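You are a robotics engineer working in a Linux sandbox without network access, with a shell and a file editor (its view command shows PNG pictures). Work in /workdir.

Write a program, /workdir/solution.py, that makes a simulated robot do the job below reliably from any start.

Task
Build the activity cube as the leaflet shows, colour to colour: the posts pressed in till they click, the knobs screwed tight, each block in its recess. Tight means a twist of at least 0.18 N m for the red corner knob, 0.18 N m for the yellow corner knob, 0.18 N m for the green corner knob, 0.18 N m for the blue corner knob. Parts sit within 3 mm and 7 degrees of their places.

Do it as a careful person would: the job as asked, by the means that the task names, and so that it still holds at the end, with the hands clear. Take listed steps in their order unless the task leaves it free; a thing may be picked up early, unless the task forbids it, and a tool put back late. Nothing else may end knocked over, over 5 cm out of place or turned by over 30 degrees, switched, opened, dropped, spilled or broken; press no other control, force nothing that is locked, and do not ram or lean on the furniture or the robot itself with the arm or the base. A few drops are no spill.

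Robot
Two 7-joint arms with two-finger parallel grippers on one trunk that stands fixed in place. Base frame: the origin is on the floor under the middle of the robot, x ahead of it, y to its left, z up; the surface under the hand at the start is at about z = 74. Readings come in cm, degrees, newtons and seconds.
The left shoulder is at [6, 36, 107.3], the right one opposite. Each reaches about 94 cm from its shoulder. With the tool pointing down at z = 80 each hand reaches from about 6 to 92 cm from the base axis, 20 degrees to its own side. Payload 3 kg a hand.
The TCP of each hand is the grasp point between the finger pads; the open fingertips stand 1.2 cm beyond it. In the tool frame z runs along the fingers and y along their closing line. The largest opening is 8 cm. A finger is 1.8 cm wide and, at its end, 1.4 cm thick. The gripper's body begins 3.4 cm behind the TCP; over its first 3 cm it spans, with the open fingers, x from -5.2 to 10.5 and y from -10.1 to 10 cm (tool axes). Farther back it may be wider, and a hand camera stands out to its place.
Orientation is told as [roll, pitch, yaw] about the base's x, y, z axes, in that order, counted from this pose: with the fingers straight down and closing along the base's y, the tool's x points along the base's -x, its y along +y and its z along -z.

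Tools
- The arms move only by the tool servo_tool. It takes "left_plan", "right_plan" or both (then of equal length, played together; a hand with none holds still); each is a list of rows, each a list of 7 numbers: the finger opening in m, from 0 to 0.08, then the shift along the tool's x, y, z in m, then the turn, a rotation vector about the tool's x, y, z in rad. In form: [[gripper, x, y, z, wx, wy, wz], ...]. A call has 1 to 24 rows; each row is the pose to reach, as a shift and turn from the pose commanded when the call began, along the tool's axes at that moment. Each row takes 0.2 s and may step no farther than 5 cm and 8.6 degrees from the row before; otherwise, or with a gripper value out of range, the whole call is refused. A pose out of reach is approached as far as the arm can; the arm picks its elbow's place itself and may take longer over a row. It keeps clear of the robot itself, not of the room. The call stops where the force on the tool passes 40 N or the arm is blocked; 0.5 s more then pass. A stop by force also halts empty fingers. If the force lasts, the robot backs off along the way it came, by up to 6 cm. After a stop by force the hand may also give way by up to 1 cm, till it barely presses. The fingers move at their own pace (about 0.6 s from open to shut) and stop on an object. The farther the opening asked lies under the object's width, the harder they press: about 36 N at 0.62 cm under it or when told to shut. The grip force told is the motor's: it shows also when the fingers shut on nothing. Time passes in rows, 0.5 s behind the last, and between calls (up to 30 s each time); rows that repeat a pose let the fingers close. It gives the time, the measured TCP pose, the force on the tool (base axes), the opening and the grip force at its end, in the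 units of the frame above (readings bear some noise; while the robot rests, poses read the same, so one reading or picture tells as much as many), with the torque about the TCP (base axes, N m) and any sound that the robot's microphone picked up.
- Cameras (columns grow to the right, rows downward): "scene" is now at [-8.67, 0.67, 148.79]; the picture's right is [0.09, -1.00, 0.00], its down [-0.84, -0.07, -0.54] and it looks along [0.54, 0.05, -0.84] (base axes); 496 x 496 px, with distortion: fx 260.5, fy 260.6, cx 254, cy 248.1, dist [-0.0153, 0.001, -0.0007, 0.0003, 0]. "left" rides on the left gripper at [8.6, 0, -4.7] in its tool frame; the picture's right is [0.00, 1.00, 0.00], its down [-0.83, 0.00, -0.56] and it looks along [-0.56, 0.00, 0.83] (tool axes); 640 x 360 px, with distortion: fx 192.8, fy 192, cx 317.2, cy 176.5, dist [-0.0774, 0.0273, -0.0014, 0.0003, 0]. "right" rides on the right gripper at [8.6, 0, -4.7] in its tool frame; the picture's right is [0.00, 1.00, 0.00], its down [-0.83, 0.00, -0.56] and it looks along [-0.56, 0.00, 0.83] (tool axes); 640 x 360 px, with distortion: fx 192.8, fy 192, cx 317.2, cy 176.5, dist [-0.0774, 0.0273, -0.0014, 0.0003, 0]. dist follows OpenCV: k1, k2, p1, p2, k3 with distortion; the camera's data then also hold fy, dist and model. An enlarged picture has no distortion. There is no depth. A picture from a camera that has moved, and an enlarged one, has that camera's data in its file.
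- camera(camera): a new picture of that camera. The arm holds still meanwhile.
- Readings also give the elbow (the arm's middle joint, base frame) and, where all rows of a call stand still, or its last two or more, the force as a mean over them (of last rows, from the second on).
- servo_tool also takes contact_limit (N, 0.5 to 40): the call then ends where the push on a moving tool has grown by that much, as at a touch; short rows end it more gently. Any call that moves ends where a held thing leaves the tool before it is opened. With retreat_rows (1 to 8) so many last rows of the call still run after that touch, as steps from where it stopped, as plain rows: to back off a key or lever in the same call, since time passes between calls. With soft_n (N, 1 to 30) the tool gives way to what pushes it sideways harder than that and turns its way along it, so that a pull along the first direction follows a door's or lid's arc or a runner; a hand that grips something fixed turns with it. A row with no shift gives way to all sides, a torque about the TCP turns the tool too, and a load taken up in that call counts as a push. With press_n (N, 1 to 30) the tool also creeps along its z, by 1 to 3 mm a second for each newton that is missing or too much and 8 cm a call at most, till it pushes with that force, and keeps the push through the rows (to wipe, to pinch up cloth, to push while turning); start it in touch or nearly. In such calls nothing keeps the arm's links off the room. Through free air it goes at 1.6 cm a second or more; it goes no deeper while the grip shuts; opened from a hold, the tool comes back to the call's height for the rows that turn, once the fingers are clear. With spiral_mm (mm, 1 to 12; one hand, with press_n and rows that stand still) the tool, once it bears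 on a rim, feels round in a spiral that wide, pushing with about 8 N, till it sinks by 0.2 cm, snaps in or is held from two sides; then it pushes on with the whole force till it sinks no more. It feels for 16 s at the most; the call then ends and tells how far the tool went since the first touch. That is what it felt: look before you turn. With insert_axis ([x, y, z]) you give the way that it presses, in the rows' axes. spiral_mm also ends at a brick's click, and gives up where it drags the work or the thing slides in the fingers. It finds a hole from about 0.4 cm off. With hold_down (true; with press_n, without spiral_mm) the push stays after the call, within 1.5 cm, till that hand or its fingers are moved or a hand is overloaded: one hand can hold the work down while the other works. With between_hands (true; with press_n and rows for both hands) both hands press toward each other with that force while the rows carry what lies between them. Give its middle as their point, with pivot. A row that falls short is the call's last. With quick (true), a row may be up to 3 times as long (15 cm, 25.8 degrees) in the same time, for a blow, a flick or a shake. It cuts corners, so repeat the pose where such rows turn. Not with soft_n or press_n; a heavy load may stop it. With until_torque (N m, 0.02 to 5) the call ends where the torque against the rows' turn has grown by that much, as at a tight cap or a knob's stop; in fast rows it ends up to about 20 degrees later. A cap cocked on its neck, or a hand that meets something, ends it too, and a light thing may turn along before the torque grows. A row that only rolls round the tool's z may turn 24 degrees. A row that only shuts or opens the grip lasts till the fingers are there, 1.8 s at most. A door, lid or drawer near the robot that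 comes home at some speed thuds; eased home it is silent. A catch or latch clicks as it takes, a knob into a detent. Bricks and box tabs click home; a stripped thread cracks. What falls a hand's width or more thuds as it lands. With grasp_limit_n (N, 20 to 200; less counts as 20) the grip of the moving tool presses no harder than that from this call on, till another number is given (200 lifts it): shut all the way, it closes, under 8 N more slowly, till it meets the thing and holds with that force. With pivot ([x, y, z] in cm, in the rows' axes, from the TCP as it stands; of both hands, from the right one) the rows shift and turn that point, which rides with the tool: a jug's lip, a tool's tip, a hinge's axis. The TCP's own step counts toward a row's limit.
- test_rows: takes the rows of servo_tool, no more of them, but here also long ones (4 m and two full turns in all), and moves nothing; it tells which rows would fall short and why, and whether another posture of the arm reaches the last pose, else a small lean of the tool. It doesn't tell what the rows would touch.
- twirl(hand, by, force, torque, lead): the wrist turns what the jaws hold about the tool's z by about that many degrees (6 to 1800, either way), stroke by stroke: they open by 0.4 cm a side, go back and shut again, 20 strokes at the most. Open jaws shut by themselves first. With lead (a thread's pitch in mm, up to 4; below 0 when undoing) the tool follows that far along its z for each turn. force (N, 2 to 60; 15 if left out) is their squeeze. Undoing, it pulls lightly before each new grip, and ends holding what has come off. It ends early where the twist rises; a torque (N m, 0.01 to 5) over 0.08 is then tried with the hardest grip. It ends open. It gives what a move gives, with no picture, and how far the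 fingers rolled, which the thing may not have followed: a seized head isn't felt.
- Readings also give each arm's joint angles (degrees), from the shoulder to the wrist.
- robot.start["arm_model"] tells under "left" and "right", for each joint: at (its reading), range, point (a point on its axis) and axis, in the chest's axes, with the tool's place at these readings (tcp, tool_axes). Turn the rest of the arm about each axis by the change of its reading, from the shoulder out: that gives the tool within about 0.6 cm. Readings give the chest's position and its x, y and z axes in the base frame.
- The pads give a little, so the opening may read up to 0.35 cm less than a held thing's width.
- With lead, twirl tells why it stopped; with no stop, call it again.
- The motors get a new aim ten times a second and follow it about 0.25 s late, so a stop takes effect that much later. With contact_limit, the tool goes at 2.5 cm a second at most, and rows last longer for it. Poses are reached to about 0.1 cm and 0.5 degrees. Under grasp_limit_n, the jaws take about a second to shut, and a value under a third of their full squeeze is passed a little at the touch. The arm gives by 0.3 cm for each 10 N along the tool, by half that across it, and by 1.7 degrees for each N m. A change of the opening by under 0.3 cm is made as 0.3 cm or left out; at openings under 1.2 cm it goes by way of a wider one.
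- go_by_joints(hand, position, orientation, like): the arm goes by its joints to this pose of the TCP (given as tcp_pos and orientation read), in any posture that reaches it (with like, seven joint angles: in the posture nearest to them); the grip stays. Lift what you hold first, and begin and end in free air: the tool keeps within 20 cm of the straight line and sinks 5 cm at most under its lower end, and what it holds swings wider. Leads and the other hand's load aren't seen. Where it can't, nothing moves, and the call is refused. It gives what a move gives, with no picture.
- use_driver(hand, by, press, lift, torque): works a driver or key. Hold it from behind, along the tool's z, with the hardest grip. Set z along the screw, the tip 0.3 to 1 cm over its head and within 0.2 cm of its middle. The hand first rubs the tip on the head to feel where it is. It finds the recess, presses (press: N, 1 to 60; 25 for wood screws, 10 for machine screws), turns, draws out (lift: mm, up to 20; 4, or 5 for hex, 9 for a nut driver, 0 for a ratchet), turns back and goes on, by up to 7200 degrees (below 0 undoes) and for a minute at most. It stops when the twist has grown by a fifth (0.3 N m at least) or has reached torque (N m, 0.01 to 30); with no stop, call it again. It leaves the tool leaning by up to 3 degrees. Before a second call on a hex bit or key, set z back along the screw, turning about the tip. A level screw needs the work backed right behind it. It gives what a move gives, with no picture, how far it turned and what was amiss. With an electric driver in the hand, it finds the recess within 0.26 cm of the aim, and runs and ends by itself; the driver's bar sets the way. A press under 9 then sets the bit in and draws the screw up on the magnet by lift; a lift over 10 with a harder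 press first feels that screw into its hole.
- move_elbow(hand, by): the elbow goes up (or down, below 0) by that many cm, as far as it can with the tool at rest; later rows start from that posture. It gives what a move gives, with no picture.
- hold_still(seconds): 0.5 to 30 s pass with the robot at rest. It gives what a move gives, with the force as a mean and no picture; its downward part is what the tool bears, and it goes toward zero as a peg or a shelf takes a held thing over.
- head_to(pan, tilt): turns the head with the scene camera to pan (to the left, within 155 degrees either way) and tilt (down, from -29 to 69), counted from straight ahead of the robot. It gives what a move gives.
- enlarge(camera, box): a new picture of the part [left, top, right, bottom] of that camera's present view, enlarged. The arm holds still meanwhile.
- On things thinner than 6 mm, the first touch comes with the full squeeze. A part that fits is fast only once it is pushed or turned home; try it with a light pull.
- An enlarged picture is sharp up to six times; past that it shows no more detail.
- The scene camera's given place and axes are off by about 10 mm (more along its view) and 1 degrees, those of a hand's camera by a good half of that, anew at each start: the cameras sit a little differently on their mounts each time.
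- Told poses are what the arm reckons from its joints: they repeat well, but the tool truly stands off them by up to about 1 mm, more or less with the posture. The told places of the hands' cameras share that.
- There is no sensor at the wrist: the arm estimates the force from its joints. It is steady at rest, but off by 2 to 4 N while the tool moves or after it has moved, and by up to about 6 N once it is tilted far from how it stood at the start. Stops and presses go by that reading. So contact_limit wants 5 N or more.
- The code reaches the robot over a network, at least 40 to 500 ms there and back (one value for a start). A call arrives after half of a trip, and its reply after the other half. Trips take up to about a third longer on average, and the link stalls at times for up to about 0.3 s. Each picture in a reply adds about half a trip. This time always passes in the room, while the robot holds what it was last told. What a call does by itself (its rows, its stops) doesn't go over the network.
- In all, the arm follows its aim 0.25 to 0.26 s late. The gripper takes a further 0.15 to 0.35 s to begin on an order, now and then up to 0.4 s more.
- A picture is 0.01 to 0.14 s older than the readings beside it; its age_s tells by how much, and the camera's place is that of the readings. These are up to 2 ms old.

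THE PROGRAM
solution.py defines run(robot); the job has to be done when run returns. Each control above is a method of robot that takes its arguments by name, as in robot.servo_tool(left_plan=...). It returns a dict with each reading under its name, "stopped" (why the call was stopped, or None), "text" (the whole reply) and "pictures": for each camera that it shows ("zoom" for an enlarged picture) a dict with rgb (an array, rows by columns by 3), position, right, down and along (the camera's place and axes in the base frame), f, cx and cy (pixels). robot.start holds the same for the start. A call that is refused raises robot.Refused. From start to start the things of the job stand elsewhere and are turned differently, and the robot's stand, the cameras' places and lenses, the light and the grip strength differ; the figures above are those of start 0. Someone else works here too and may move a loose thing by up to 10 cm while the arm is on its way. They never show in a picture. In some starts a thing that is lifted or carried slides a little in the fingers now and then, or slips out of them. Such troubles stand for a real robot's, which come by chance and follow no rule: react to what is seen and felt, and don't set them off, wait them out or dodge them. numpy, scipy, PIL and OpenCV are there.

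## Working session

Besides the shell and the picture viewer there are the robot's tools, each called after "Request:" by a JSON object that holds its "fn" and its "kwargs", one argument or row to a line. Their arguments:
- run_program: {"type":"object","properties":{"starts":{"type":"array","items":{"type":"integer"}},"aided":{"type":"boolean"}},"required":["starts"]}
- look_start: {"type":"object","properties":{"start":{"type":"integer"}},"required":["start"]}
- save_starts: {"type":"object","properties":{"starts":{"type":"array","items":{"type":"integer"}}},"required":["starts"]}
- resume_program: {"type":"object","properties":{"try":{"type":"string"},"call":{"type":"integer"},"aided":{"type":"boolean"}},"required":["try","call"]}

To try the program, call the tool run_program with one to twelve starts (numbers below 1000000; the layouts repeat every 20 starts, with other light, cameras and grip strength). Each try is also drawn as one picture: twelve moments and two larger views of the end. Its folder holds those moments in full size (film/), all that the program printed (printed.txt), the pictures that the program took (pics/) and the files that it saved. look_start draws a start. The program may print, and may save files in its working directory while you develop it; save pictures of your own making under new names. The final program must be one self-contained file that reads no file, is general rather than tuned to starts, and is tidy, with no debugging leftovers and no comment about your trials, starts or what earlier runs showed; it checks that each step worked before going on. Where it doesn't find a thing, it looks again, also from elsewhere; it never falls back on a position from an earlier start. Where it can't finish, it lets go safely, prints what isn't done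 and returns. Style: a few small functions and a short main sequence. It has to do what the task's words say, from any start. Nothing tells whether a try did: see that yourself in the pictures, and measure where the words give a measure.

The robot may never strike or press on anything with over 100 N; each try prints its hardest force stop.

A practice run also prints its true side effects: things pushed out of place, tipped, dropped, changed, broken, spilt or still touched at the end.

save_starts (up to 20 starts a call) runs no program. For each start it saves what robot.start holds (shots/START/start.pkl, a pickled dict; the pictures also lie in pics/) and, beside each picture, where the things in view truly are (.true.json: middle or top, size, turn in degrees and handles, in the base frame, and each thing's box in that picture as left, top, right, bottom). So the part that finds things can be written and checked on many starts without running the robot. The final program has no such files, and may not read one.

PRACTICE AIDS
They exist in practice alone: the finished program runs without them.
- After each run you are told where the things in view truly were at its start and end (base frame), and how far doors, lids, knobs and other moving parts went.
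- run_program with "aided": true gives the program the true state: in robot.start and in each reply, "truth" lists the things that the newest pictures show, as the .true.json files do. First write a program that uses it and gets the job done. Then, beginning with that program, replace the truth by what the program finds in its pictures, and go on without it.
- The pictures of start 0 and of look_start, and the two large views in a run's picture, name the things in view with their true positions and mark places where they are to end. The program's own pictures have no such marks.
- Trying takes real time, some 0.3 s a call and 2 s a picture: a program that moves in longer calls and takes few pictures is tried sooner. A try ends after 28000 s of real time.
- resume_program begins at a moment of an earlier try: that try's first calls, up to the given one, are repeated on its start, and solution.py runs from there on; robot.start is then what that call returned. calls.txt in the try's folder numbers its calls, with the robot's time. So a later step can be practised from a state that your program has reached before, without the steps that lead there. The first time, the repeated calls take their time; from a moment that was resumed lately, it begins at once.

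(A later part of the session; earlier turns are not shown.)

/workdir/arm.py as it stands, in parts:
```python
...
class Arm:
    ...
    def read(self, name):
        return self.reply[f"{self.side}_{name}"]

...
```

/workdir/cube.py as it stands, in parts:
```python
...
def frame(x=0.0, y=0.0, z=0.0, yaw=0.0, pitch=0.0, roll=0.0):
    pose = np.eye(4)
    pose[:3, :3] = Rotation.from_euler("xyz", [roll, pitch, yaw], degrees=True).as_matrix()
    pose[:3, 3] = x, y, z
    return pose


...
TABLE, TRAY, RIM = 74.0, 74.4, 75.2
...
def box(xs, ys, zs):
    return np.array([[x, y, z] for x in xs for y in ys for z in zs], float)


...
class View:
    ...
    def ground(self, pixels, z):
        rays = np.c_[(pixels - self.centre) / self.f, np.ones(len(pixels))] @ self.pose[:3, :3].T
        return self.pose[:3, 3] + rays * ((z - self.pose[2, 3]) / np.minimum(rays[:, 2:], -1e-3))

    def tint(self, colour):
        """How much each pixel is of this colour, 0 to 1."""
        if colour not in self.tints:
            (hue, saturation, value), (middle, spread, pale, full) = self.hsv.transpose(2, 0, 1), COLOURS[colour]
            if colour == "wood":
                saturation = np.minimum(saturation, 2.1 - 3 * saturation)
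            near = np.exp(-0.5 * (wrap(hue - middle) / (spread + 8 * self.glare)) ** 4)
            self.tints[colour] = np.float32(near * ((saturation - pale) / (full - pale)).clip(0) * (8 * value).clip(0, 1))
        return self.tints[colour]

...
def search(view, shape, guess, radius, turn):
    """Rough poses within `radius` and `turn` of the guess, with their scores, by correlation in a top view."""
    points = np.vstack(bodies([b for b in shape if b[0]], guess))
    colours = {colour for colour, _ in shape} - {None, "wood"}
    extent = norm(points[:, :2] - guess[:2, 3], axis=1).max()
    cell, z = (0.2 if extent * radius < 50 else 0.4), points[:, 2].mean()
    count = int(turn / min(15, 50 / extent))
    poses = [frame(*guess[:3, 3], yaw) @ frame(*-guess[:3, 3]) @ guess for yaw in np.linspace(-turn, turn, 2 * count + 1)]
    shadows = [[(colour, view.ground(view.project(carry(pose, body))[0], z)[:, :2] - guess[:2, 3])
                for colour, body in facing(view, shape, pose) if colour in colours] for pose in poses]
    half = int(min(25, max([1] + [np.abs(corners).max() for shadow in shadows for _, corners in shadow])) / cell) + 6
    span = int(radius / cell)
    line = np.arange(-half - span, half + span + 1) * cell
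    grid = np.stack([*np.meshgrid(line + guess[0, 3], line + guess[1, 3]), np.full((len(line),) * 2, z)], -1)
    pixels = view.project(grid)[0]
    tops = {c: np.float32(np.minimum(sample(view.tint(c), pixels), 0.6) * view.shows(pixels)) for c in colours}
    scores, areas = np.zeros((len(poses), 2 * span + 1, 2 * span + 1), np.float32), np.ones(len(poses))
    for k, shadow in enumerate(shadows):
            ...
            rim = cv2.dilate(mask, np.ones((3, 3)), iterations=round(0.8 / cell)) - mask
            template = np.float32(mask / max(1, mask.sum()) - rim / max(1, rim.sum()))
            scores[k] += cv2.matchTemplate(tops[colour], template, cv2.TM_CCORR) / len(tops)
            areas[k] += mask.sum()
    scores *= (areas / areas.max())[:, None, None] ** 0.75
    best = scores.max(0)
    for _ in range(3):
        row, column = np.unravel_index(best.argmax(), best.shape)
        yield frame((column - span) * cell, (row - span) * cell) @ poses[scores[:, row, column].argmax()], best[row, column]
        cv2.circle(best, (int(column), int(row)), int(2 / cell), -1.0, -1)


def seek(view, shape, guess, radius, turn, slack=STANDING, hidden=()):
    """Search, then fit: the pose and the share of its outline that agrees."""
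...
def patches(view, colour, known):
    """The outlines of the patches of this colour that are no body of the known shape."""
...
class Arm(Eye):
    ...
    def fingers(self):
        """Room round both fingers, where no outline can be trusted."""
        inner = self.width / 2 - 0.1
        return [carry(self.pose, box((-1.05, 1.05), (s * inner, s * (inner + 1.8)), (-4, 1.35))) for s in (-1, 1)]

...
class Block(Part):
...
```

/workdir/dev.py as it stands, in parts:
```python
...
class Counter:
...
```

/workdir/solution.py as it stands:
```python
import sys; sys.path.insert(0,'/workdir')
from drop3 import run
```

```bash
cd /workdir && cp my/cube_v6.py solution.py && sed -n 460,900p cube.py
```

```text
    def __init__(self, robot, side):
        super().__init__(robot, side, robot.start["pictures"][side])
        self.side, self.sign, self.reply = side, 1 if side == "left" else -1, robot.start
        self.easy_yaw, self.mount = -50 * self.sign, inv(self.pose) @ camera_pose(self.lens)
        self.opening, self.holding, self.parked, self.clicked = 8.0, None, False, False

    @property
    def told(self):
        return self.pose @ self.mount

    @property
    def pose(self):
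        return tool(*self.reply[self.side + "_tcp_pos"], *self.reply[self.side + "_orientation"][::-1])

    @property
    def width(self):
        return self.reply[self.side + "_width"]

    def call(self, name, **arguments):
        try:
            self.reply, self.parked = getattr(self.robot, name)(**arguments), False
        except self.robot.Refused as refusal:
            raise Setback(f"the robot refused a move: {refusal}") from None
        self.clicked |= "snap" in self.reply["text"]
        stopped = self.reply["stopped"] or ""
        if self.holding and ("left the tool" in stopped or self.width < self.holding - 0.45):
            self.holding = None
            raise Slip("it slipped out of the fingers")
        return stopped

    def rows(self, steps):
        return np.array([[self.opening / 100, *(s[:3] / 100), *np.radians(s[3:])] for s in steps]).tolist()

    def play(self, steps, **options):
        return self.call("servo_tool", **{self.side + "_plan": self.rows(steps)}, **options)

    def leaned(self, pose):
        """The pose, leaned outward about the TCP where the arm could not fold tightly enough for it."""
        offset = pose[:3, 3] - SHOULDER * (1, self.sign, 1)
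        hinge = np.array([-offset[1], offset[0], 0]) / norm(offset[:2])
        for lean in np.arange(0, 25, 0.5):
            turn = Rotation.from_rotvec(lean * hinge, degrees=True)
            along = turn.apply(pose[:3, 2])
            if norm(offset - WRIST_BACK * along + WRIST_IN * np.cross(hinge, along)) > FOLDED:
                break
        return nudge([*pose[:3, 3], *lean * hinge]) @ frame(*-pose[:3, 3]) @ pose

    def go(self, target, stride=4.0, rest=2, **options):
        """Straight to the pose. Only a move with a contact limit may end early; then it tells so."""
        target = self.leaned(target)
        for _ in range(8):
            step = step_of(inv(self.pose) @ target)
            count = int(max(1, np.ceil(norm(step[:3]) / stride), np.ceil(norm(step[3:]) / 8)))
            stopped = self.play([step * min(1, (k + 1) / count) for k in range(count + rest)][:24], **options)
            require(not stopped or "contact_limit" in options, "the arm was stopped on its way: " + stopped)
            if stopped or count + rest <= 24:
                break
        require(stopped or norm(target[:3, 3] - self.pose[:3, 3]) < 3, "the place is out of reach")
        return bool(stopped)

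    def reaches(self, poses):
        """Whether the arm could go through these poses from where it is."""
        steps = [step_of(inv(self.pose) @ pose) for pose in poses]
        reply = self.robot.test_rows(**{self.side + "_plan": self.rows(steps)})
        return self.side + " hand would fall short" not in reply

    def settle(self, target, tip):
        """Goes to the pose and corrects till the point `tip` of the tool is there."""
        self.go(target)
        for _ in range(3):
            off = carry(target, tip) - carry(self.pose, tip)
            if norm(off[:2]) < 0.04:
                return
            self.go(frame(*0.8 * off) @ self.pose)
        require(norm(off) < 0.3, "the place is out of reach")

    def lower(self, by, stride, limit):
        """Down till it touches something; tells whether it did."""
        return self.go(frame(z=-by) @ self.pose, stride, rest=1, contact_limit=limit)

    def rise(self, height, slack=0.5):
        if self.pose[2, 3] < height - slack:
            self.go(frame(z=height - self.pose[2, 3]) @ self.pose, 1.5 if self.holding else 4, rest=0)

    def travel(self, target, height):
        """Up to the height, across, and down to the pose, turning the wrist the way it has room."""
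        self.rise(height)
        if abs(wrap(yaw_of(self.pose) - self.easy_yaw) - wrap(yaw_of(target) - self.easy_yaw)) > 170:
            self.go(tool(*self.pose[:3, 3], self.easy_yaw), rest=0)
        if target[2, 3] < height - 0.5:
            self.go(frame(z=height - target[2, 3]) @ target, rest=0)
        self.go(target)

    def park(self):
        """Out of the head camera's way, and back to the upright posture that the arm drifts from as it works."""
        if not self.parked:
            place = [42, 45 * self.sign, 105]
            self.travel(tool(*place), 100)
            with suppress(Setback):
                self.call("go_by_joints", hand=self.side, position=place, orientation=[0, 0, 0],
                          like=[14 * self.sign, -30, 0, 152, 0, 58, 14 * self.sign])
        self.parked = True

    def grip(self, opening, **options):
        self.opening, self.holding = opening, None
        return self.play([np.zeros(6)] * 4, **options)

    def take(self, width):
        self.grip(0)
        require(abs(self.width - width) < 0.3, "the fingers did not close on it")
        self.holding, self.clicked = width, False

    def insert(self, held, there, depth, play, spirals):
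        """Lowers the held thing into its place; tells whether it went home.

        If it meets the rim, it is pushed once for each of `spirals`, feeling round by that many mm."""
        def gap():
            return (inv(there) @ self.pose @ held)[2, 3]

        self.settle(there @ frame(z=depth + 0.4) @ inv(held), held[:3, 3])
        touched = self.lower(gap() + 1.3, 0.12, 8)
        for spiral in spirals:
            if gap() > play and not self.clicked:
                self.play([np.zeros(6)] * 5, press_n=8, **({"spiral_mm": spiral} if spiral else {}))
                if play < gap() < depth - 0.8:
                    self.lower(gap() + 1.3, 0.12, 8)
        aside = norm((inv(there) @ self.pose @ held)[:2, 3])
        return self.clicked or touched and -0.9 < gap() < play and aside < 0.55

    def twirl(self, by, lead, **options):
        """Turns what stands between the fingers; tells whether the twist stopped it, and how far it went."""
        width, self.holding = self.holding or self.opening - 1.5, None
        stopped = self.call("twirl", hand=self.side, by=by, lead=lead, **options)
        require(self.width > width - 0.5, "it fell off its thread")
        turned = abs(self.reply["fingers rolled"])
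        self.grip(width + 1.5)
        return "twist" in stopped, turned

    def fingers(self):
        """Room round both fingers, where no outline can be trusted."""
        inner = self.width / 2 - 0.1
        return [carry(self.pose, box((-1.05, 1.05), (s * inner, s * (inner + 1.8)), (-4, 1.35))) for s in (-1, 1)]

    def calibrate(self, shape, pose):
        """Finds how the camera really sits on the hand from views of a thing that lies still; returns its pose."""
        seen = []
        for x, y, height, yaw in ((-3, 0, 27, 0), (-1, 9, 17, 0), (-1, -8, 17, 0), (-1, 0, 17, 70), (-7, 0, 17, 0),
                                  (1, 2, 17, -90), (-8, 2, 25, -90), (0, 0, 22, -170), (0, 0, 22, -45)):
            self.go(tool(pose[0, 3] + x, pose[1, 3] + y * self.sign, TABLE + height, yaw * self.sign), rest=3)
            view = self.look(shape, pose, 1.5 if seen else 4)
            there, share = seek(view, shape, pose, 5, 10, (1, 1, 1, 2, 2, 5))
            require(share > 0.4, "the base is not where it was seen")
            pose = pose if seen else frame(*there[:2, 3], TABLE, yaw_of(there))
            marks = trace(view, shape, there, 0.12)
            seen.append((view, marks[marks[:, 7] > 0][::2]))

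        def errors(step):
            return np.concatenate([misfit(v, m, pose @ nudge(step[6:]), v.told @ nudge(step[:6])) for v, m in seen])

        weights = np.concatenate([marks[:, 8] for _, marks in seen])
        step = adjust(errors, weights, (3, 3, 3, 6, 6, 6, 3, 3, 0, 0, 0, 10), 0.05)
        require(np.percentile(np.abs(errors(step)), 85) < 0.1, "the views of the base disagree")
        self.fix = nudge(step[:6])
        self.balance(view, there)
        return pose @ nudge(step[6:])


# ---------------------------------------------------------------- the parts

class Part:
    """shape, grasp: in its own frame, foot at z = 0. seat: in the cube's frame. period: turn that changes nothing."""
    stand_off = (0, 0, 9)       # from the grasp to the first look at it
    last_look = 3.0             # height over the grasp of the last look
    pick_yaw = place_yaw = 0    # of the right hand, where nothing is in its way; the left one mirrors them
    drift, swivel = 0.04, 0.3   # how far it may sit shifted across the fingers, and turned about them
    pivot = 0                   # and how far it may have swung between them
    play = 0.4                  # it is in if it ends no higher over its seat than this
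    spirals = (0, 3, 4)         # how it is helped over the rim of its seat
    tries = 3                   # how often it is offered to its seat before it is taken anew
    loose = True                # it waits in no holder, so it may stand on the tray or beside it
    askew = 35                  # how far the closing jaws can turn it, once it has toppled
    spots = box((0,), (0,), (0.4, 1))   # where it may then be held: from the grasp, in the tool's axes
    tips = (0, -15, 15, -28, 28)        # and how far from upright it may be set down
    berth = []                  # the bodies that may stand round the place where it waits

    @property
    def waiting(self):
        """Its shape where it waits on the tray."""
        return getattr(self, "stand", self.shape)

    @property
    def colour(self):
        return self.shape[0][0]

    def trim(self, change, bumped):
        """How far to correct its place along the tool's x, after it was seen to have moved by `change` in the hand."""
        return 0

    def footing(self, views, pose, landing):
        """How much speaks for this end of the toppled part being its foot."""
        return pose[2, 2]

    def fasten(self, arm, there):
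        pass

    def added_to(self, model, seat):
        """The cube's model with this part in it."""
        return model + moved(self.shape, seat)


class Post(Part):
    period, width, entry, play, loose = 90, 2.2, 1.2, 0.35, False
    last_look, drift = 5.0, 0
    askew, spots, tips = 48, box((0,), (0,), (0.4, 1.6, 4, 6.5, 8)), (0, -90, 90)
    grasp = tool(z=9.1)

    def __init__(self, colour):
        self.name, self.seat = colour + " post", frame(*6.8 * np.array(CORNERS[colour]), 0.8)
        rib = np.vstack([box((.36, 1.1), (.36, 1.1), (0, 9.13)), box((.52, 1.1), (.52, 1.1), (9.63,))])
        core, foot = box((-.6, .6), (-.6, .6), (0, 9.63)), box((-1.1, 1.1), (-1.1, 1.1), (0, 1.2))
        self.shape = [(colour, body) for body in [rib * (i, j, 1) for i, j in CORNERS.values()] + [core, foot]]
        self.shape.append((None, prism(8, [(9.63, .5), (12.1, .5)])))
        self.stand = [(colour, np.maximum(body, (-9, -9, 2.1))) for colour, body in self.shape[:5]]
        self.stand += [self.shape[-1], (None, box((-2, 2), (-2, 2), (0, 2.3)))]

    def footing(self, views, pose, landing):
        """How much the pictures differ from their surroundings where it would have its stud."""
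        contrast = 0
        for view in views:
            line, depth = view.project(carry(pose, box((0,), (0,), np.linspace(10.3, 11.7, 8))))
            across = (line[-1] - line[0])[::-1] * (1, -1)
            across *= view.f / depth.mean() / (norm(across) + 1e-9)
            strip = sample(view.rgb, line[:, None] + np.array([-0.85, -0.3, 0, 0.3, 0.85])[:, None] * across)
            contrast += np.minimum(*[norm(strip[:, 1:4] - strip[:, [k]], axis=2).max(1) for k in (0, 4)]).mean()
        return contrast

    def fasten(self, arm, there):
        for _ in range(2):
            for push in (12, 17, 22, 26, 30, 30):
                if not arm.clicked:
                    arm.play([np.zeros(6)] * 5, press_n=push)
            if not arm.clicked:
                arm.lower(1.5, 0.07, 40)
            if arm.clicked:
                return
            arm.grip(self.width + 0.8)
            arm.take(self.width)
        raise Setback("it did not click")


class Panel(Part):
    period, width, entry, play, loose = 180, 0.6, 8.5, 1.2, False
    drift, pivot, spirals, tries = 0.3, 4, (), 5
    stand_off, pick_yaw, place_yaw = (0, -7, 8), 90, 45
    askew, spots, tips = 72, box((-4.7, -3.3, -1.6, 0, 1.6, 3.3, 4.7), (0,), (0.5, 1.9, 3.3, 4.7, 6.1)), (0, -90, 90)
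    grasp = tool(z=7.5, yaw=90)
    berth = [box((6.2 * slot - 1.2, 6.2 * slot + 1.2), (2.6 * side, 4 * side), (0, 2.6))
             for slot in range(-3, 4) for side in (-1, 1)] + [box((-23, 23), (-19, 19), (0, 0.7))]

    def __init__(self, colour, x, y):
        self.name, self.seat = colour + " panel", frame(6.8 * x, 6.8 * y, 2.0, 90 * y)
        board = box((-.28, .28), (-6.1, 6.1), (0, 8.4))
        faces = [(colour, box((x,), (-6.07, 6.07), (0.03, 8.37))) for x in (-.28, .28)]
        rims = [("wood", board[side]) for side in (board[:, 2] > 0, board[:, 1] > 0, board[:, 1] < 0)]
        self.shape = faces + rims + [(None, board)]

    def trim(self, change, bumped):
        """Seen edge-on, a small shift is mostly the camera's error. An end that met a post has been swung up by it."""
        if bumped:
            return 0.1 * np.sign(change[4]) * (abs(change[4]) > 0.15)
        return -np.clip(0.65 * (change[0] + self.grasp[2, 3] * np.radians(change[4])), -0.11, 0.11)

    def footing(self, views, pose, landing):
        return -norm(pose[:3, 3] - landing)

    def added_to(self, model, seat):
        return model + moved(self.shape[-1:], seat)


class Lid(Part):
    name, period, width, entry, swivel = "lid", 360, 2.35, 2.4, 3
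    grasp, seat = tool(z=3.1), frame(z=10.5)
    shape = plate(1.42, 6.8, 1.745) + [(None, prism(12, [(1.4, 1.2), (4, 1.2)]))]

    def added_to(self, model, seat):
        return moved(self.shape, seat)


class Knob(Part):
    period, width, entry, play, spirals = 45, 2.6, 1.0, 0.95, (0,)
    pick_yaw = place_yaw = 90
    grasp = tool(z=1.4)

    def __init__(self, colour):
        self.name, self.seat = colour + " knob", frame(*6.8 * np.array(CORNERS[colour]), 11.92)
        self.shape = [(colour, prism(8, [(0, 1.14), (.22, 1.357), (1.55, 1.357), (1.84, 1.18), (2, .7)], 22.5))]

    def footing(self, views, pose, landing):
        return fit(views, self.shape, pose, TOPPLED)[1]

    def fasten(self, arm, there):
        """Starts it under a light push, and turns it down its six turns till a second try finds it tight too.

        One that binds much sooner sits askew and is begun again."""
        arm.play([step_of(frame(yaw=max(0, turn))) for turn in range(-30, 140, 10)], press_n=7)
        rolled, stops, lead = 130, 0, 1.25
        for _ in range(10):
            torque, force = (0.3, 15) if rolled < 2600 else (0.25, 40) if rolled < 4200 else (0.2, 40)
            tight, turned = arm.twirl(1800, lead, torque=torque, force=force)
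            rolled, lead = rolled + turned, 0.2
            if tight and rolled < 1500:
                rolled, lead = max(0, rolled - arm.twirl(-rolled, -1.25)[1]), 1.25
                continue
            arm.go(tool(*arm.pose[:2, 3], there[2, 3] + 1.5, yaw_of(arm.pose) + 45))
            stops += tight
            if tight and (stops > 1 or arm.twirl(60, lead, torque=0.2, force=40)[0]):
                return
        require(stops, "it did not get tight")


class Block(Part):
    entry, play = 0.8, 0.3

    def __init__(self, colour, sides, radius, x, y):
        self.name, self.seat, self.period = colour + " block", frame(x, y, 11.12), 360 / sides
        turn, inner = 45 * (sides == 4), radius * np.cos(np.pi / sides)
        bevel = radius * (1 - 0.1 / inner)
        self.shape = [(colour, prism(sides, [(0, bevel), (.1, radius), (2.9, radius), (3, bevel)], turn))]
        if sides == 3:
            self.width, self.grasp = radius + inner, tool((radius - inner) / 2, 0, 2.6, 90)
        else:
            self.width, self.grasp = 2 * inner, tool(z=2.6)
        self.pick_yaw, self.place_yaw = 90, 90 * bool(y)


BASE = plate(2.0, 3.94, 1.11)
PARTS = ([Post(colour) for colour in CORNERS]
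         + [Panel("pink", 0, 1), Panel("teal", 1, 0), Panel("purple", 0, -1), Panel("orange", -1, 0), Lid()]
         + [Knob(colour) for colour in CORNERS]
         + [Block("yellow", 6, 1.668, 0, 5), Block("green", 3, 2.086, 4.65, 0),
            Block("blue", 4, 1.904, 0, -5), Block("red", 32, 1.47, -5, 0)])

# ---------------------------------------------------------------- the work

class Bench:
    """The robot, and what it knows of the cube: its pose and what it looks like so far."""

    def __init__(self, robot):
        self.left, self.right = self.arms = Arm(robot, "left"), Arm(robot, "right")
        self.head = Head(robot)
        self.model, self.cube, self.home = BASE, None, None
        self.levels = dict.fromkeys(PARTS, TRAY)        # the height of what each part stands on

    def surveys(self, shape, period, z, possible):
        """Likely poses of the shape, each from new pictures: of the head camera, and of the hands' from the sides."""
        for cameras in ([self.head] * 2, [self.head] * 2, self.arms, [self.head] * 2, self.arms):
            for arm in self.arms:
                arm.park()
            pose = likeliest(cameras, shape, period, z, possible)
            if pose is not None:
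                yield pose

    def find_cube(self):
        pose = next(self.surveys(self.model, 360, TABLE, lambda *_: True), None)
        require(pose is not None, "the cube is not to be seen")
        self.cube = pose

    def on_table(self, spot):
        """Whether what seems to be there is neither on the floor nor a picture on the leaflet behind the cube."""
        x, y = spot[:2] - self.home
        return x > -25 and (x < 13 or abs(y) > 25)

    def in_the_open(self, view, pose):
        """Whether it is on the table, and no part of the cube."""
        top = np.vstack([body for _, body in self.model])[:, 2].max()
        cube = carry(self.cube, box((-8.8, 8.8), (-8.8, 8.8), (0, top)))
        return self.on_table(pose[:3, 3]) and not blocked(view.pose[:3, 3], carry(pose, [[0, 0, 1]]), cube)[0]

    def track(self, arm, hidden=()):
        """Measures the cube with this hand's camera; tells whether it was there."""
        view, hidden = arm.look(self.model, self.cube), arm.fingers() + list(hidden)
        guess = frame(*self.cube[:2, 3], TABLE, yaw_of(self.cube))
        pose, share = fit(view, self.model, guess, (1, 1, 0.05, 0, 0, 5), hidden)
        if share < 0.6:
            pose, share = max((pose, share), seek(view, self.model, guess, 3, 10, hidden=hidden), key=lambda f: f[1])
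        if share > 0.45:
            self.cube = pose
        return share > 0.45

    def sight_cube(self, arm):
        """Measures the cube from above with an empty hand, and looks for it first if it has been moved."""
        for _ in range(2):
            (self.left if arm is self.right else self.right).park()
            arm.opening = 8.0
            arm.travel(self.cube @ tool(z=CLEAR + 2.5 - TABLE), CLEAR + 2)
            if self.track(arm):
                return
            self.find_cube()
        raise Setback("the cube cannot be made out")

    def calibrate(self, arm):
        self.find_cube()
        self.head.balance(self.head.look(BASE, self.cube, 2), self.cube)
        seen, self.cube = self.cube, arm.calibrate(BASE, self.cube)
        self.head.agree(seen, self.cube)
        self.home = self.cube[:2, 3]

    def overreach(self):
        """How far the cube has to come nearer for both hands to reach all its corners."""
        posts = carry(self.cube, box((-6.8, 6.8), (-6.8, 6.8), (0,)))
        return (posts[:, 0] - 6 - np.sqrt(REACH ** 2 - (posts[:, 1] + 36) ** 2)).max()

    def draw_near(self, arm):
        """Slides the bare base toward the robot, with two fingers behind its far edge."""
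        for _ in range(4):
            self.sight_cube(arm)
            if self.overreach() < 0.5:
                return
            behind = frame(*self.cube[:3, 3], wrap(yaw_of(self.cube), 90)) @ tool(10.5, 0, 1.8)
            arm.travel(frame(z=3) @ behind, CLEAR - 5)
            require(not arm.lower(3, 0.5, 10), "something is in the way behind the base")
            pull = self.overreach() + 0.3
            arm.go(frame(-pull - 0.8) @ arm.pose, 0.4, contact_limit=20)
            arm.go(frame(1) @ arm.pose)
            self.cube = frame(-pull) @ self.cube
        raise Setback("the base stays out of reach")

    def turned(self, part, pose, yaw, avoid_cube=False):
        """The turns of the part that look alike; first those that give the hand this yaw and room beside the cube."""
        def cost(option):
            hand = option @ part.grasp
            gaps = np.abs(carry(inv(self.cube) @ hand, HAND)[:, :2]).max(1) - 8.8
            return abs(wrap(yaw_of(hand) - yaw)) + 100 * avoid_cube * max(0, 1 - gaps.min())

        return sorted((pose @ frame(yaw=a) for a in np.arange(0, 360, max(part.period, 22.5))), key=cost)


def sight(bench, arm, part, pose, enough=(0.65, 0.5)):
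    """The hand camera's view of the part from above and its pose in that view, if it stands near this pose."""
    arm.opening = part.width + 1.6
```

```bash
cd /workdir && sed -n 900,1310p cube.py; cat dev.py
```

```text
    arm.opening = part.width + 1.6
    for needed in enough:
        pose = bench.turned(part, pose, -arm.sign * part.pick_yaw, part.loose)[0]
        arm.travel(pose @ part.grasp @ frame(*np.multiply(part.stand_off, (1, -1, -1))), CLEAR + 2)
        view = arm.look(part.waiting, pose, 4)
        pose, share = seek(view, part.waiting, pose, 4, min(part.period / 2, 60), hidden=arm.fingers())
        if share > needed:
            return view, pose
        if share < 0.25:
            break
    return None


def locate(bench, part):
    """The arm that is to take the part, and its sighting of it."""
    empty = []

    def possible(view, pose):
        return bench.in_the_open(view, pose) and all(norm(pose[:2, 3] - place) > 1.5 for place in empty)

    for guess in bench.surveys(part.waiting, part.period, bench.levels[part], possible):
        arm = bench.left if guess[1, 3] > bench.cube[1, 3] else bench.right
        sighting = sight(bench, arm, part, guess)
        if sighting:
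            return arm, sighting
        empty.append(guess[:2, 3])
    raise Setback("it is not to be seen")


def reach_for(arm, part, sighting, pose):
    """Takes a last look from close by and lowers the open fingers round the part; its pose, or None if they bump."""
    hand = pose @ part.grasp
    arm.travel(frame(z=part.last_look) @ hand, arm.pose[2, 3])
    view = arm.look(part.waiting, pose)
    pose, share = fit(view, part.waiting, pose, hidden=arm.fingers())
    if share < 0.55:
        pose, share = max((pose, share), seek(view, part.waiting, pose, 2, 15, hidden=arm.fingers()), key=lambda f: f[1])
    require(share > 0.33, "it is no longer where it was")
    lift = lift_between([sighting, (view, pose)])
    if part.loose and 0.25 < abs(lift) < 2.5:
        sight = pose[:3, 3] + (0, 0, 1.2) - view.pose[:3, 3]
        pose, _ = fit(view, part.waiting, frame(*sight * lift / sight[2]) @ pose, hidden=arm.fingers())
    hand = pose @ part.grasp
    arm.settle(frame(z=2.5) @ hand, (0, 0, 0))
    arm.go(hand, 0.4, rest=1, contact_limit=10)
    return pose if abs(arm.pose[2, 3] - hand[2, 3]) < 0.3 else None


def pick(bench, arm, part, sighting):
    """Takes the part that was sighted; returns its pose as it stood and its pose in the hand."""
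    arm.opening, height = part.width + 1.6, arm.pose[2, 3]
    for option in bench.turned(part, sighting[1], -arm.sign * part.pick_yaw, part.loose)[:5]:
        pose = reach_for(arm, part, sighting, option)
        if pose is not None:
            off = step_of(inv(arm.pose) @ pose @ part.grasp)
            arm.take(part.width)
            return pose, nudge(off * (1, 0, 1, 0, 1, 0)) @ inv(part.grasp)
        arm.rise(height)
    raise Setback("the fingers find no room beside it")


def in_hand(arm, part, held, doubt):
    """The part's pose in the hand as the hand's camera shows it now; it may have slid down between the fingers."""
    view = arm.look(part.shape, arm.pose @ held, 1.5)
    hand = view.told @ inv(arm.mount)
    pose, share = hand, 0.0
    tight = np.array([part.drift, .1, .4, .3, part.pivot, part.swivel])
    for slack in [tight, np.maximum(tight, (.2, 0, 0, 0, 2, 0))][doubt:]:
        for slide in (0, 0.5, 1, 1.5) if share < 0.55 else ():
            found = fit(view, moved(part.shape, held), hand @ frame(z=slide), slack, arm.fingers(), 0.5)
            if found[1] > share + 0.04:
                pose, share = found
    require(share > 0.3, "it cannot be made out in the hand")
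    return inv(hand) @ pose @ held


def hover(bench, arm, part, held, seat):
    """Brings the held part over its seat, a panel beside it, and measures the cube from there."""
    aside = frame(*seat[:2, 3] * 0.6 * isinstance(part, Panel), part.entry + 2.5)
    for _ in range(3):
        arm.travel(bench.cube @ aside @ seat @ inv(held), CLEAR + part.grasp[2, 3])
        if isinstance(part, Lid) or bench.track(arm, bodies(part.shape, arm.pose @ held)):
            return
        bench.find_cube()
    raise Setback("the cube cannot be made out")


def place(bench, arm, part, held):
    """Sets the held part into its seat; returns the seat in the cube's frame."""
    seat = inv(bench.cube) @ bench.turned(part, bench.cube @ part.seat, -arm.sign * part.place_yaw)[0]
    trim = np.eye(4)
    for attempt in range(part.tries):
        hover(bench, arm, part, held, seat)
        before, held = held, in_hand(arm, part, held, attempt == 1)
        trim[0, 3] += part.trim(step_of(held @ inv(before)), attempt > 0)
        if isinstance(part, Panel):
            arm.go(bench.cube @ seat @ frame(z=part.entry + 2.5) @ inv(trim @ held), rest=0)
        if arm.insert(trim @ held, bench.cube @ seat, part.entry, part.play, part.spirals):
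            return seat
    raise Setback("it does not go into its place")


def put_back(arm, part, held, source):
    """Returns the held part to where it was taken, or else sets it down where the hand is."""
    try:
        arm.travel(source @ frame(z=4) @ inv(held), CLEAR + part.grasp[2, 3])
        with suppress(Setback):
            held = in_hand(arm, part, held, False)
        arm.insert(held, source, 2.7, 0.5, (0,) if part.loose else part.spirals)
    except Setback:
        if arm.holding:
            arm.lower(arm.pose[2, 3] - TABLE, 0.3, 8)
    arm.grip(part.width + 1.4)


def astray(bench, arm, part, seat):
    """Looks at the part that was let go. Gives nothing if it sits in its seat, and else the view and its pose."""
    before, bench.model = bench.model, part.added_to(bench.model, seat)
    for height in (6, 10):
        spot = (bench.cube if isinstance(part, Panel) else bench.cube @ seat)[:2, 3]
        level = (bench.cube @ seat @ part.grasp)[2, 3] + height + 2 * isinstance(part, Panel)
        arm.travel(tool(*spot, level, yaw_of(arm.pose)), level)
        bench.track(arm)
        there = bench.cube @ seat
        view = arm.look(part.shape, there, 1.5)
        hidden = arm.fingers() + ([] if isinstance(part, Lid) else bodies(before, bench.cube))
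        pose, share = max((fit(view, part.shape, there @ frame(z=z), (.2, .2, .5, 2, 2, 10), hidden)
                           for z in (0, 0.8)), key=lambda found: found[1])
        off = step_of(inv(there) @ pose)
        if share > 0.45 and np.all(np.abs([*off[:5], wrap(off[5], part.period)]) < (.4, .4, .3, 4, 4, 7)):
            return None
    bench.model = before
    require(share > 0.4, "it is not in its place")
    return view, frame(*pose[:3, 3], yaw_of(pose))


# ---------------------------------------------------------------- a part that has toppled

APPROACH = [frame(z=-back) for back in (5, 2.5, 0)]
ASKEW = [frame(z=0.6) @ nudge([0, 0, 0, tilt, 0, twist]) @ frame(z=-0.6)
         for tilt, twist in product(range(-70, 71, 10), range(-60, 61, 15))]


def look_round(bench, arm, spot):
    """Wide views of the spot from five sides."""
    views, arm.opening = [], 8.0
    for turn in (144, 72, 0, -72, -144):
        hand = tool(*spot[:2], CLEAR + 3, arm.easy_yaw + turn) @ frame(3)
        with suppress(Setback):
            arm.travel(frame(min(0, bench.home[0] + 9 - hand[0, 3])) @ hand, CLEAR + 3)
            views.append(arm.look([(None, box(*[(-4, 4)] * 3))], frame(*spot), 9))
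    return views


def neighbours(part, views, spot):
    """The shape of the later parts that the views show waiting near the spot."""
    shape = []
    for other in PARTS[PARTS.index(part) + 1:]:
        turn = min(other.period / 2, 60) if other.loose and other.period < 360 else 15
        roughs = [(*next(search(view, other.waiting, frame(*spot[:2], TRAY), 22, turn)), view) for view in views]
        found = [seek(view, other.waiting, rough, 2, 5, LEANING) for rough, score, view in roughs if score > 0.04]
        pose, share = max(found, key=lambda f: f[1], default=(None, 0))
        if share > (0.75 if other.colour == part.colour else 0.4):
            shape += moved(other.shape, pose)
    return shape


def pose_among(part, views, known, landing):
    """The pose of a part that lies any way round near where it landed, and the share of its outline that agrees."""
    found = [(view, patch, view.ground(patch, TRAY + 3)) for view in views for patch in patches(view, part.colour, known)]
    found = [(view, patch, at.mean(0), cv2.contourArea(np.float32(at[:, :2]))) for view, patch, at in found
             if norm(at.mean(0) - landing) < 25]
    require(found, "it is not to be seen")
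    spot = max(found, key=lambda f: f[3])[2]
    points = np.vstack([body for colour, body in part.shape if colour == part.colour])
    near = {view: [patch for seen, patch, at, _ in found if seen is view and norm(at - spot) < 3 + np.ptp(points) / 2]
            for view in views}
    roughs = tumbled([(view, np.vstack(near[view])) for view in views if near[view]], points, spot)[:8]
    hidden = bodies(known, frame())
    pose, share = max((fit(views, part.shape, rough, TOPPLED, hidden) for rough in roughs), key=lambda f: f[1])
    over = pose @ frame(z=points[:, 2].max(), roll=180)
    return max(pose, over, key=lambda end: part.footing(views, end, landing)), share


def examine(bench, arm, part, landing):
    """The pose of a part that has fallen, and the shape of what stands round it."""
    built = moved(sum((moved(done.shape, done.seat) for done in PARTS[:PARTS.index(part)]), BASE), bench.cube)
    spot = landing + (0, 0, 3)
    for _ in range(2):
        views = look_round(bench, arm, spot)
        known = built + neighbours(part, views, spot)
        pose, share = pose_among(part, views, known, landing)
        aimed, spot = spot, np.vstack(bodies(part.shape, pose)).mean(0)
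        if share > 0.5 and norm(spot[:2] - aimed[:2]) < 6:
            break
    require(share > 0.33, "it cannot be made out where it fell")
    return pose, known


class Clutter:
    """The heights of what stands on the table: these bodies, and the leaflet behind the cube's first place."""

    def __init__(self, known, home):
        leaflet = [box((14.5 + k, 35 - k), (-25, 21), (0, 3 * k + 3)) + (*home, TABLE) for k in range(10)]
        heights = np.full((800, 800), TABLE, np.float32)
        for body in sorted(leaflet + known, key=lambda body: body[:, 2].max()):
            cv2.fillConvexPoly(heights, cv2.convexHull(self.cells(body)), float(body[:, 2].max()))
        self.near, self.wide = cv2.dilate(heights, np.ones((3, 3))), cv2.dilate(heights, np.ones((7, 7))).clip(RIM)

    @staticmethod
    def cells(points):
        return np.int32(4 * (points[:, :2] + (50, 100))).clip(0, 799)

    def room(self, hand, opening):
        """How high the gripper's body stands over all that, up to 2 cm; below 0 if something is in its way."""
        def over(heights, points):
            points = carry(hand, points)
            return (points[:, 2] - heights[tuple(self.cells(points).T[::-1])]).min()

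        return min(2, over(self.wide, WRIST)) if over(self.near, JAWS * (1, opening / 2 + 1.4, 1)) > 0.2 else -1


def holds(part):
    """Cost and pose of the tool on the part, swung about the closing line, for all holds that keep it off the palm."""
    corners = np.vstack(bodies(part.shape, frame()))
    for turn, spot, flip, swing, back in product(np.arange(0, 180, max(part.period, 45)), part.spots, (0, 180),
                                                 range(-180, 180, 10), (0, 0.6)):
        hold = frame(yaw=turn) @ part.grasp @ frame(*spot, flip, swing) @ frame(z=-back)
        if carry(inv(hold), corners)[:, 2].min() > -3.1:
            yield back + (1 + hold[2, 2]) / 2, hold


def pickups(part, pose, hold, clutter):
    """Cost, pose and opening of a hand that comes square on, or so little askew that the jaws right the part."""
    corners = np.vstack([body for colour, body in part.shape if colour])
    bulk = box(*[np.linspace(low, high, int((high - low) / 0.3) + 2) for low, high in zip(corners.min(0), corners.max(0))])
    bulk = bulk[norm(bulk - hold[:3, 3], axis=1) < 5]
    for turn in ASKEW:
        hand, askew = pose @ hold @ turn, np.degrees(np.arccos(min(1, turn[1, 1])))
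        if askew < part.askew and hand[2, 2] < 0.1 and abs(hand[2, 1]) < 0.7:
            x, y, z = carry(inv(hold @ turn), bulk).T
            between = (np.abs(x) < 1.1) & (z < 1.35)
            hand, opening = hand @ frame(y=(y[between].min() + y[between].max()) / 2), np.ptp(y[between]) + 1.2
            if opening < 8 and clutter.room(hand, opening) > 0:
                room = min(clutter.room(hand @ step, opening) for step in APPROACH)
                spin = abs(np.cross(carry(inv(hold), corners.mean(0)), turn[:3, 1])[1]) * askew / 80
                if room > 0:
                    yield askew / 10 + spin + 2 * max(0, z[between].min() + 0.8) - 0.7 * room, hand, opening


def setdowns(part, hold, clearing, clutter):
    """Cost and pose of the part in the clearing: upright, on an edge from where it falls upright, or on its side."""
    corners = np.vstack(bodies(part.shape, frame()))
    for yaw, tip in product(range(0, 360, 45), part.tips):
        pose = frame(*clearing, yaw) @ hold @ frame(pitch=tip) @ inv(hold)
        pose[:3, 3] += clearing - np.r_[carry(pose, corners).mean(0)[:2], carry(pose, corners)[:, 2].min()]
        room = clutter.room(pose @ hold, part.width + 1.6)
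        if room > 0:
            yield abs(tip) / 20 - room / 2, pose


def pinch(arm, part, hand):
    """Comes in along the fingers, shuts them, and lifts, so that the part turns square between them."""
    arm.travel(frame(z=6) @ hand @ APPROACH[0], HIGH)
    for target, stride in ((hand @ APPROACH[0], 0.5), (hand, 0.3)):
        if arm.go(target, stride, rest=1, contact_limit=10) and norm(arm.pose[:3, 3] - target[:3, 3]) > 0.6:
            arm.go(arm.pose @ APPROACH[1])
            raise Setback("the fingers bumped into something")
    arm.grip(0)
    arm.go(frame(z=10) @ hand, 1.0)
    arm.take(part.width)


class Rescue:
    """Gets a part back on its foot that was taken from `source` and left the fingers over `landing`."""

    def __init__(self, bench, arm, part, source, landing):
        self.bench, self.arm, self.part, self.source, self.landing = bench, arm, part, source, landing
        self.station = tool(48, 28 * arm.sign, HIGH, arm.easy_yaw)
        self.clearing = np.r_[bench.home + (-4, 52 * arm.sign), TABLE]
        self.tried = []

    def plan(self, pose, known):
        """The hand's pose and opening to take the fallen part, and the part's poses in the hand and set down."""
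        arm, part, home, options, verdicts = self.arm, self.part, self.bench.home, [], {}
        clutter = Clutter(bodies(known, frame()) + [carry(self.source, body) for body in part.berth], home)
        trays = Clutter([box((-14, 20), (-40, 40), (0, 13)) + (*home, TABLE)], home)
        for awkward, hold in holds(part):
            rests = list(setdowns(part, hold, self.clearing, trays))
            for cost, hand, opening in pickups(part, pose, hold, clutter) if rests else ():
                cost += awkward + 3 * sum(norm(hand[:3] - old[:3]) < 1.5 for old in self.tried)
                options += [(cost + more, hand, opening, inv(hold), rest) for more, rest in rests]

        def within_reach(*way):
            key = tuple((way[-1][:3, :3] * 4).round().ravel()), len(way)
            if key not in verdicts and len(verdicts) < 80:
                verdicts[key] = arm.reaches([frame(z=HIGH - way[0][2, 3]) @ way[0], *way])
            return verdicts.get(key)

        arm.travel(self.station, HIGH)
        for _, hand, opening, held, rest in sorted(options, key=lambda option: option[0]):
            if within_reach(hand @ APPROACH[0], hand) and within_reach(rest @ inv(held)):
                self.tried.append(hand)
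                return hand, opening, held, rest
        raise Setback("the hand finds no way to it")

    def set_down(self, held, pose):
        """Puts the held part on bare table in or near this pose and lets it settle; returns where it stands."""
        arm = self.arm
        try:
            arm.travel(self.station, HIGH)
            arm.travel(tool(*self.clearing[:2] - (5, 17 * arm.sign), HIGH), HIGH)
            view = arm.look([(None, box((-14, 14), (-14, 14), (0,)))], frame(*self.clearing))
            pose = frame(*bare_spot(view, self.clearing) - self.clearing) @ pose
            arm.travel(self.station, HIGH)
            arm.travel(frame(z=4) @ pose @ inv(held), HIGH)
            arm.lower(7, 0.25, 7)
        finally:
            self.landing = np.r_[(arm.pose @ held)[:2, 3], TRAY]
        for gap in (0.7, 1.6):
            arm.grip(self.part.width + gap)
        arm.rise(HIGH)
        arm.go(self.station)
        return frame(z=TABLE - pose[2, 3]) @ pose

    def sighting(self):
        """A new sighting of the part, which is stood up first if it has toppled."""
        bench, arm, part = self.bench, self.arm, self.part
        sighting = sight(bench, arm, part, self.source, (0.72,))
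        for _ in range(5):
            if sighting:
                break
            pose, known = examine(bench, arm, part, self.landing)
            if pose[2, 2] < 0.998:
                hand, arm.opening, held, rest = self.plan(pose, known)
                try:
                    pinch(arm, part, hand)
                    pose = self.set_down(held, rest)
                except Setback as trouble:
                    print("Setback:", trouble)
                    arm.grip(min(8.0, arm.width + 1.4))
                    continue
            sighting = pose[2, 2] > 0.8 and sight(bench, arm, part, frame(*pose[:3, 3], yaw_of(pose)))
        require(sighting, "it cannot be stood up")
        bench.levels[part] = sighting[1][2, 3]
        return sighting


# ---------------------------------------------------------------- the sequence

def install(bench, part):
    """Finds the part, takes it to its seat and makes sure that it is in."""
    if isinstance(part, Lid):
        bench.sight_cube(bench.left)
    arm, sighting = locate(bench, part)
    for _ in range(4):
        source, held = pick(bench, arm, part, sighting)
        try:
            seat = place(bench, arm, part, held)
            part.fasten(arm, bench.cube @ seat)
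        except Setback as trouble:
            require(arm.holding or isinstance(trouble, Slip), trouble)
            if arm.holding:
                put_back(arm, part, held, source)
            require(not isinstance(part, Lid), trouble)
            print("Setback:", trouble)
            sighting = Rescue(bench, arm, part, source, np.r_[(arm.pose @ held)[:2, 3], TRAY]).sighting()
            continue
        arm.grip(part.width + 1.4)
        if isinstance(part, (Post, Knob)):
            bench.model = part.added_to(bench.model, seat)
            return
        sighting = astray(bench, arm, part, seat)
        if not sighting:
            return
    raise Setback("it does not stay in its place")


def persist(bench, step, subject):
    """Does the step, and does it anew after a setback."""
    for attempts_left in (4, 3, 2, 1, 0):
        try:
            return step(subject)
        except Setback as trouble:
            print("Setback:", trouble)
            for arm in bench.arms:
                if not arm.parked:
                    arm.grip(min(8.0, arm.width + 1.4))
            if not attempts_left:
                raise


def build(bench, todo):
    try:
        persist(bench, bench.calibrate, bench.right)
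        persist(bench, bench.calibrate, bench.left)
        persist(bench, bench.draw_near, bench.left)
        while todo:
            persist(bench, lambda part: install(bench, part), todo[0])
            todo.pop(0)
    except Setback as trouble:
        print(f"Stopped, as {trouble}. Not done:", ", ".join(part.name for part in todo))
    for arm in bench.arms:
        with suppress(Setback):
            arm.park()


def run(robot):
    build(Bench(robot), list(PARTS))
"""logging wrapper"""
import sys,pickle,time,os,cv2,numpy as np
sys.path.insert(0,'/workdir')
import cube as C
np.set_printoptions(suppress=True,precision=2,linewidth=200)
LOG=[];SEEN=[];T=[0]
def log(*a): LOG.append('%4d '%T[0]+' '.join(str(x) for x in a))
def wrap(owner,name,after):
    f=getattr(owner,name)
    def g(*a,**k):
        r=f(*a,**k); after(r,sys._getframe(1),*a,**k); return r
    setattr(owner,name,g)
_call=C.Arm.call
def call(self,name,**k):
    try: return _call(self,name,**k)
    finally:
        r=self.reply; T[0]=r['time_s']
        extra=[l for l in r['text'].split('\n') if not l.startswith(('time_s','left','right','chest','head','stop'))]
        opt={a:b for a,b in k.items() if 'plan' not in a and a!='hand'}
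        st=(r['stopped'] or '').replace('the force on the tool changed by as much as was asked','TOUCH').replace('; the commanded pose is now the measured one','')
        if 'TOUCH' in st: st=st[:st.index('TOUCH')+5]
        line=(self.side[0],name[:5],opt or '',r[self.side+'_tcp_pos'],r[self.side+'_orientation'],'F',r[self.side+'_contact_force'],'w',self.width,st[:200],extra or '')
        log('!' if (st and 'TOUCH' not in st) or extra else ('.' if opt else ' '),*line)
C.Arm.call=call
def after_fit(r,fr,view,shape,guess,slack=None,hidden=(),reach=None):
    who=fr.f_code.co_name
    while who in('seek','<genexpr>'): fr=fr.f_back; who=fr.f_code.co_name
    if who in('calibrate',) or isinstance(view,list): return
    log('  fit',who,len(SEEN),C.step_of(r[0])[[0,1,2,5]] if who!='in_hand' else '','d',C.step_of(C.inv(guess)@r[0]),round(r[1],2))
    SEEN.append(dict(who=who,view=pack(view),shape=shape,guess=guess,pose=r[0],hidden=list(hidden),slack=slack,share=r[1],part=PART[0]))
_vinit=C.View.__init__
def vinit(s,p,fix,gain=1): _vinit(s,p,fix,gain); s.raw,s.gain=np.uint8(p['rgb']),gain
C.View.__init__=vinit
def pack(v):
    if not hasattr(v,'packed'): v.packed=dict(png=cv2.imencode('.jpg',v.raw,[cv2.IMWRITE_JPEG_QUALITY,97,cv2.IMWRITE_JPEG_SAMPLING_FACTOR,cv2.IMWRITE_JPEG_SAMPLING_FACTOR_444])[1],told=v.told,pose=v.pose,f=v.f,centre=v.centre,gain=v.gain)
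    return v.packed
def unpack(d,M=C):
    p=d['told']; return M.View(dict(rgb=cv2.imdecode(d['png'],1),position=p[:3,3],right=p[:3,0],down=p[:3,1],along=p[:3,2],f=d['f'],cx=d['centre'][0]+.5,cy=d['centre'][1]+.5),C.inv(p)@d['pose'],d.get('gain',1))
PART=['']
N=[0];STATES=[];MARK=False
def freeze(b):
    r=b.left.robot
    for o in (b.left,b.right,b.head): o.robot=None
    keep=[a.reply for a in b.arms]
    for a in b.arms: a.reply={k:v for k,v in a.reply.items() if k!='pictures'}
    try: return pickle.dumps(b)
    finally:
        for o in (b.left,b.right,b.head): o.robot=r
        for a,k in zip(b.arms,keep): a.reply=k
class Counter:
    def __init__(s,r): s._r=r
    def __getattr__(s,n):
        v=getattr(s._r,n)
        if n in('start','Refused') or not callable(v): return v
        def g(*a,**k): N[0]+=1; return v(*a,**k)
        return g
def resumed(folder,index):
    """main that goes on from a saved state"""
    st=pickle.load(open(folder+'/states.pkl','rb'))[index]
    def main(robot):
        b=pickle.loads(st['bench'])
        for o in (b.left,b.right,b.head): o.robot=robot
        N[0]=st['call']
        names=[p.name for p in C.PARTS]
        b.calibrate=b.draw_near=lambda a: None
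        C.build(b,C.PARTS[names.index(st['part']):])
    return main
def hook():
    wrap(C,'fit',after_fit)
    wrap(C,'astray',lambda r,fr,b,a,p,s: log('=  astray' if r else '   sits',p.name,C.step_of(C.inv(b.cube@s)@max(SEEN[-2:],key=lambda e:e['share'])['pose']),round(max(e['share'] for e in SEEN[-2:]),2)))
    wrap(C,'in_hand',lambda r,fr,a,p,h,d: log('=  held',p.name,C.step_of(r@C.inv(h)),d))
    wrap(C,'lift_between',lambda r,fr,s: log('   lift',round(r,2)))
    wrap(C,'likeliest',lambda r,fr,c,*a: log('   likeliest',type(c[0]).__name__,None if r is None else C.step_of(r)[[0,1,5]]))
    wrap(C.Arm,'calibrate',lambda r,fr,s,*a: log('=  calib',s.side,C.step_of(s.fix),C.step_of(r),s.gain))
    wrap(C.Arm,'insert',lambda r,fr,a,h,t,*_: log('=  insert',PART[0],r,C.step_of(C.inv(t)@a.pose@h)))
    f=C.install
    def install(b,p):
        PART[0]=p.name; b.right.play([np.zeros(6)]) if MARK else None; log('= ',p.name,'call',N[0])
        STATES.append(dict(call=N[0],part=p.name,bench=freeze(b))); return f(b,p)
    C.install=install
    C.print=lambda *a: (log('!!',*a),print('%d'%T[0],PART[0],*a))
def run(robot,main=None):
    hook(); t=time.process_time()
    try: (main or C.run)(Counter(robot))
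    finally:
        print('cpu',round(time.process_time()-t))
        open('log.txt','w').write('\n'.join(LOG)+'\n'); pickle.dump(SEEN,open('seen.pkl','wb')); pickle.dump(STATES,open('states.pkl','wb'))
```

```bash
cd /workdir && python -m pyflakes cube.py; awk 'length>120 {print FILENAME": "FNR": "length}' cube.py; diff <(sed -n '/^def install/,$p' my/cube_v6.py) <(sed -n '/^def install/,$p' cube.py)
```

```text
cube.py: 158: 122
cube.py: 298: 122
cube.py: 322: 124
cube.py: 936: 121
cube.py: 1069: 122
cube.py: 1135: 123
5,6c5,6
<     arm, *sighting = locate(bench, part)
<     for _ in range(3):
---
>     arm, sighting = locate(bench, part)
>     for _ in range(4):
11c11,12
<         except Setback:
---
>         except Setback as trouble:
>             require(arm.holding or isinstance(trouble, Slip), trouble)
14c15,18
<             raise
---
>             require(not isinstance(part, Lid), trouble)
>             print("Setback:", trouble)
>             sighting = Rescue(bench, arm, part, source, np.r_[(arm.pose @ held)[:2, 3], TRAY]).sighting()
>             continue
python3.13: No module named pyflakes
```

```bash
cd /workdir && python - <<'E'
s=open('cube.py').read()
def rep(a,b):
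    global s
    assert s.count(a)==1,a
    s=s.replace(a,b)
rep('''            self.tints[colour] = np.float32(near * ((saturation - pale) / (full - pale)).clip(0) * (8 * value).clip(0, 1))
''','''            strong = ((saturation - pale) / (full - pale)).clip(0)
            self.tints[colour] = np.float32(near * strong * (8 * value).clip(0, 1))
''')
rep('''    poses = [frame(*guess[:3, 3], yaw) @ frame(*-guess[:3, 3]) @ guess for yaw in np.linspace(-turn, turn, 2 * count + 1)]
''','''    poses = [frame(*guess[:3, 3], yaw) @ frame(*-guess[:3, 3]) @ guess
             for yaw in np.linspace(-turn, turn, 2 * count + 1)]
''')
rep('''        yield frame((column - span) * cell, (row - span) * cell) @ poses[scores[:, row, column].argmax()], best[row, column]
''','''        shift = frame((column - span) * cell, (row - span) * cell)
        yield shift @ poses[scores[:, row, column].argmax()], best[row, column]
''')
rep('''        pose, share = max((pose, share), seek(view, part.waiting, pose, 2, 15, hidden=arm.fingers()), key=lambda f: f[1])
''','''        sought = seek(view, part.waiting, pose, 2, 15, hidden=arm.fingers())
        pose, share = max((pose, share), sought, key=lambda f: f[1])
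''')
rep('''    found = [(view, patch, view.ground(patch, TRAY + 3)) for view in views for patch in patches(view, part.colour, known)]
''','''    found = [(view, patch, view.ground(patch, TRAY + 3))
             for view in views for patch in patches(view, part.colour, known)]
''')
rep('''    bulk = box(*[np.linspace(low, high, int((high - low) / 0.3) + 2) for low, high in zip(corners.min(0), corners.max(0))])
''','''    bulk = box(*[np.linspace(a, b, int((b - a) / 0.3) + 2) for a, b in zip(corners.min(0), corners.max(0))])
''')
rep('''            Block("blue", 4, 1.904, 0, -5), Block("red", 32, 1.47, -5, 0)])

# ---''','''            Block("blue", 4, 1.904, 0, -5), Block("red", 32, 1.47, -5, 0)])


# ---''')
open('cube.py','w').write(s)
E
awk 'length>120 {print FILENAME": "FNR": "length}' cube.py
cat > my/unused.py <<'E'
import ast,re,sys,collections
src=open(sys.argv[1]).read(); t=ast.parse(src)
words=collections.Counter(n.id for n in ast.walk(t) if isinstance(n,ast.Name) and isinstance(n.ctx,ast.Load))
attrs=collections.Counter(n.attr for n in ast.walk(t) if isinstance(n,ast.Attribute) and isinstance(n.ctx,ast.Load))
for n in ast.walk(t):
    if isinstance(n,(ast.FunctionDef,ast.ClassDef)) and not words[n.name] and not attrs[n.name] and not n.name.startswith('__'): print('unused def',n.name)
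    if isinstance(n,ast.Name) and isinstance(n.ctx,ast.Store) and not words[n.id] and not attrs[n.id] and n.id!='_': print('unused name',n.id,n.lineno)
    if isinstance(n,ast.Attribute) and isinstance(n.ctx,ast.Store) and not attrs[n.attr]: print('unused attr',n.attr,n.lineno)
    if isinstance(n,ast.alias) and not words[(n.asname or n.name)]: print('unused import',n.name)
    if isinstance(n,ast.FunctionDef):
        loads={m.id for m in ast.walk(n) if isinstance(m,ast.Name) and isinstance(m.ctx,ast.Load)}
        for m in ast.walk(n):
            if isinstance(m,ast.Name) and isinstance(m.ctx,ast.Store) and m.id not in loads and m.id!='_': print('unused local',n.name,m.id)
        for a in n.args.args:
            if a.arg not in loads and a.arg!='self': print('unused arg',n.name,a.arg)
E
python my/unused.py cube.py; cp cube.py my/cube_v7b.py
printf "import sys; sys.path.insert(0,'/workdir')\nfrom dev import run\n" > solution.py; df -h . | tail -1; du -sh runs
```

```text
unused def run
unused arg trim change
unused arg trim bumped
unused arg footing views
unused arg footing landing
unused arg fasten arm
unused arg fasten there
unused arg footing landing
unused arg fasten there
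unused arg footing views
unused arg added_to model
unused arg footing landing
unused attr stand 686
unused attr stand 687
/dev/vda        252G   14G   69G  17% /
11G	runs
```

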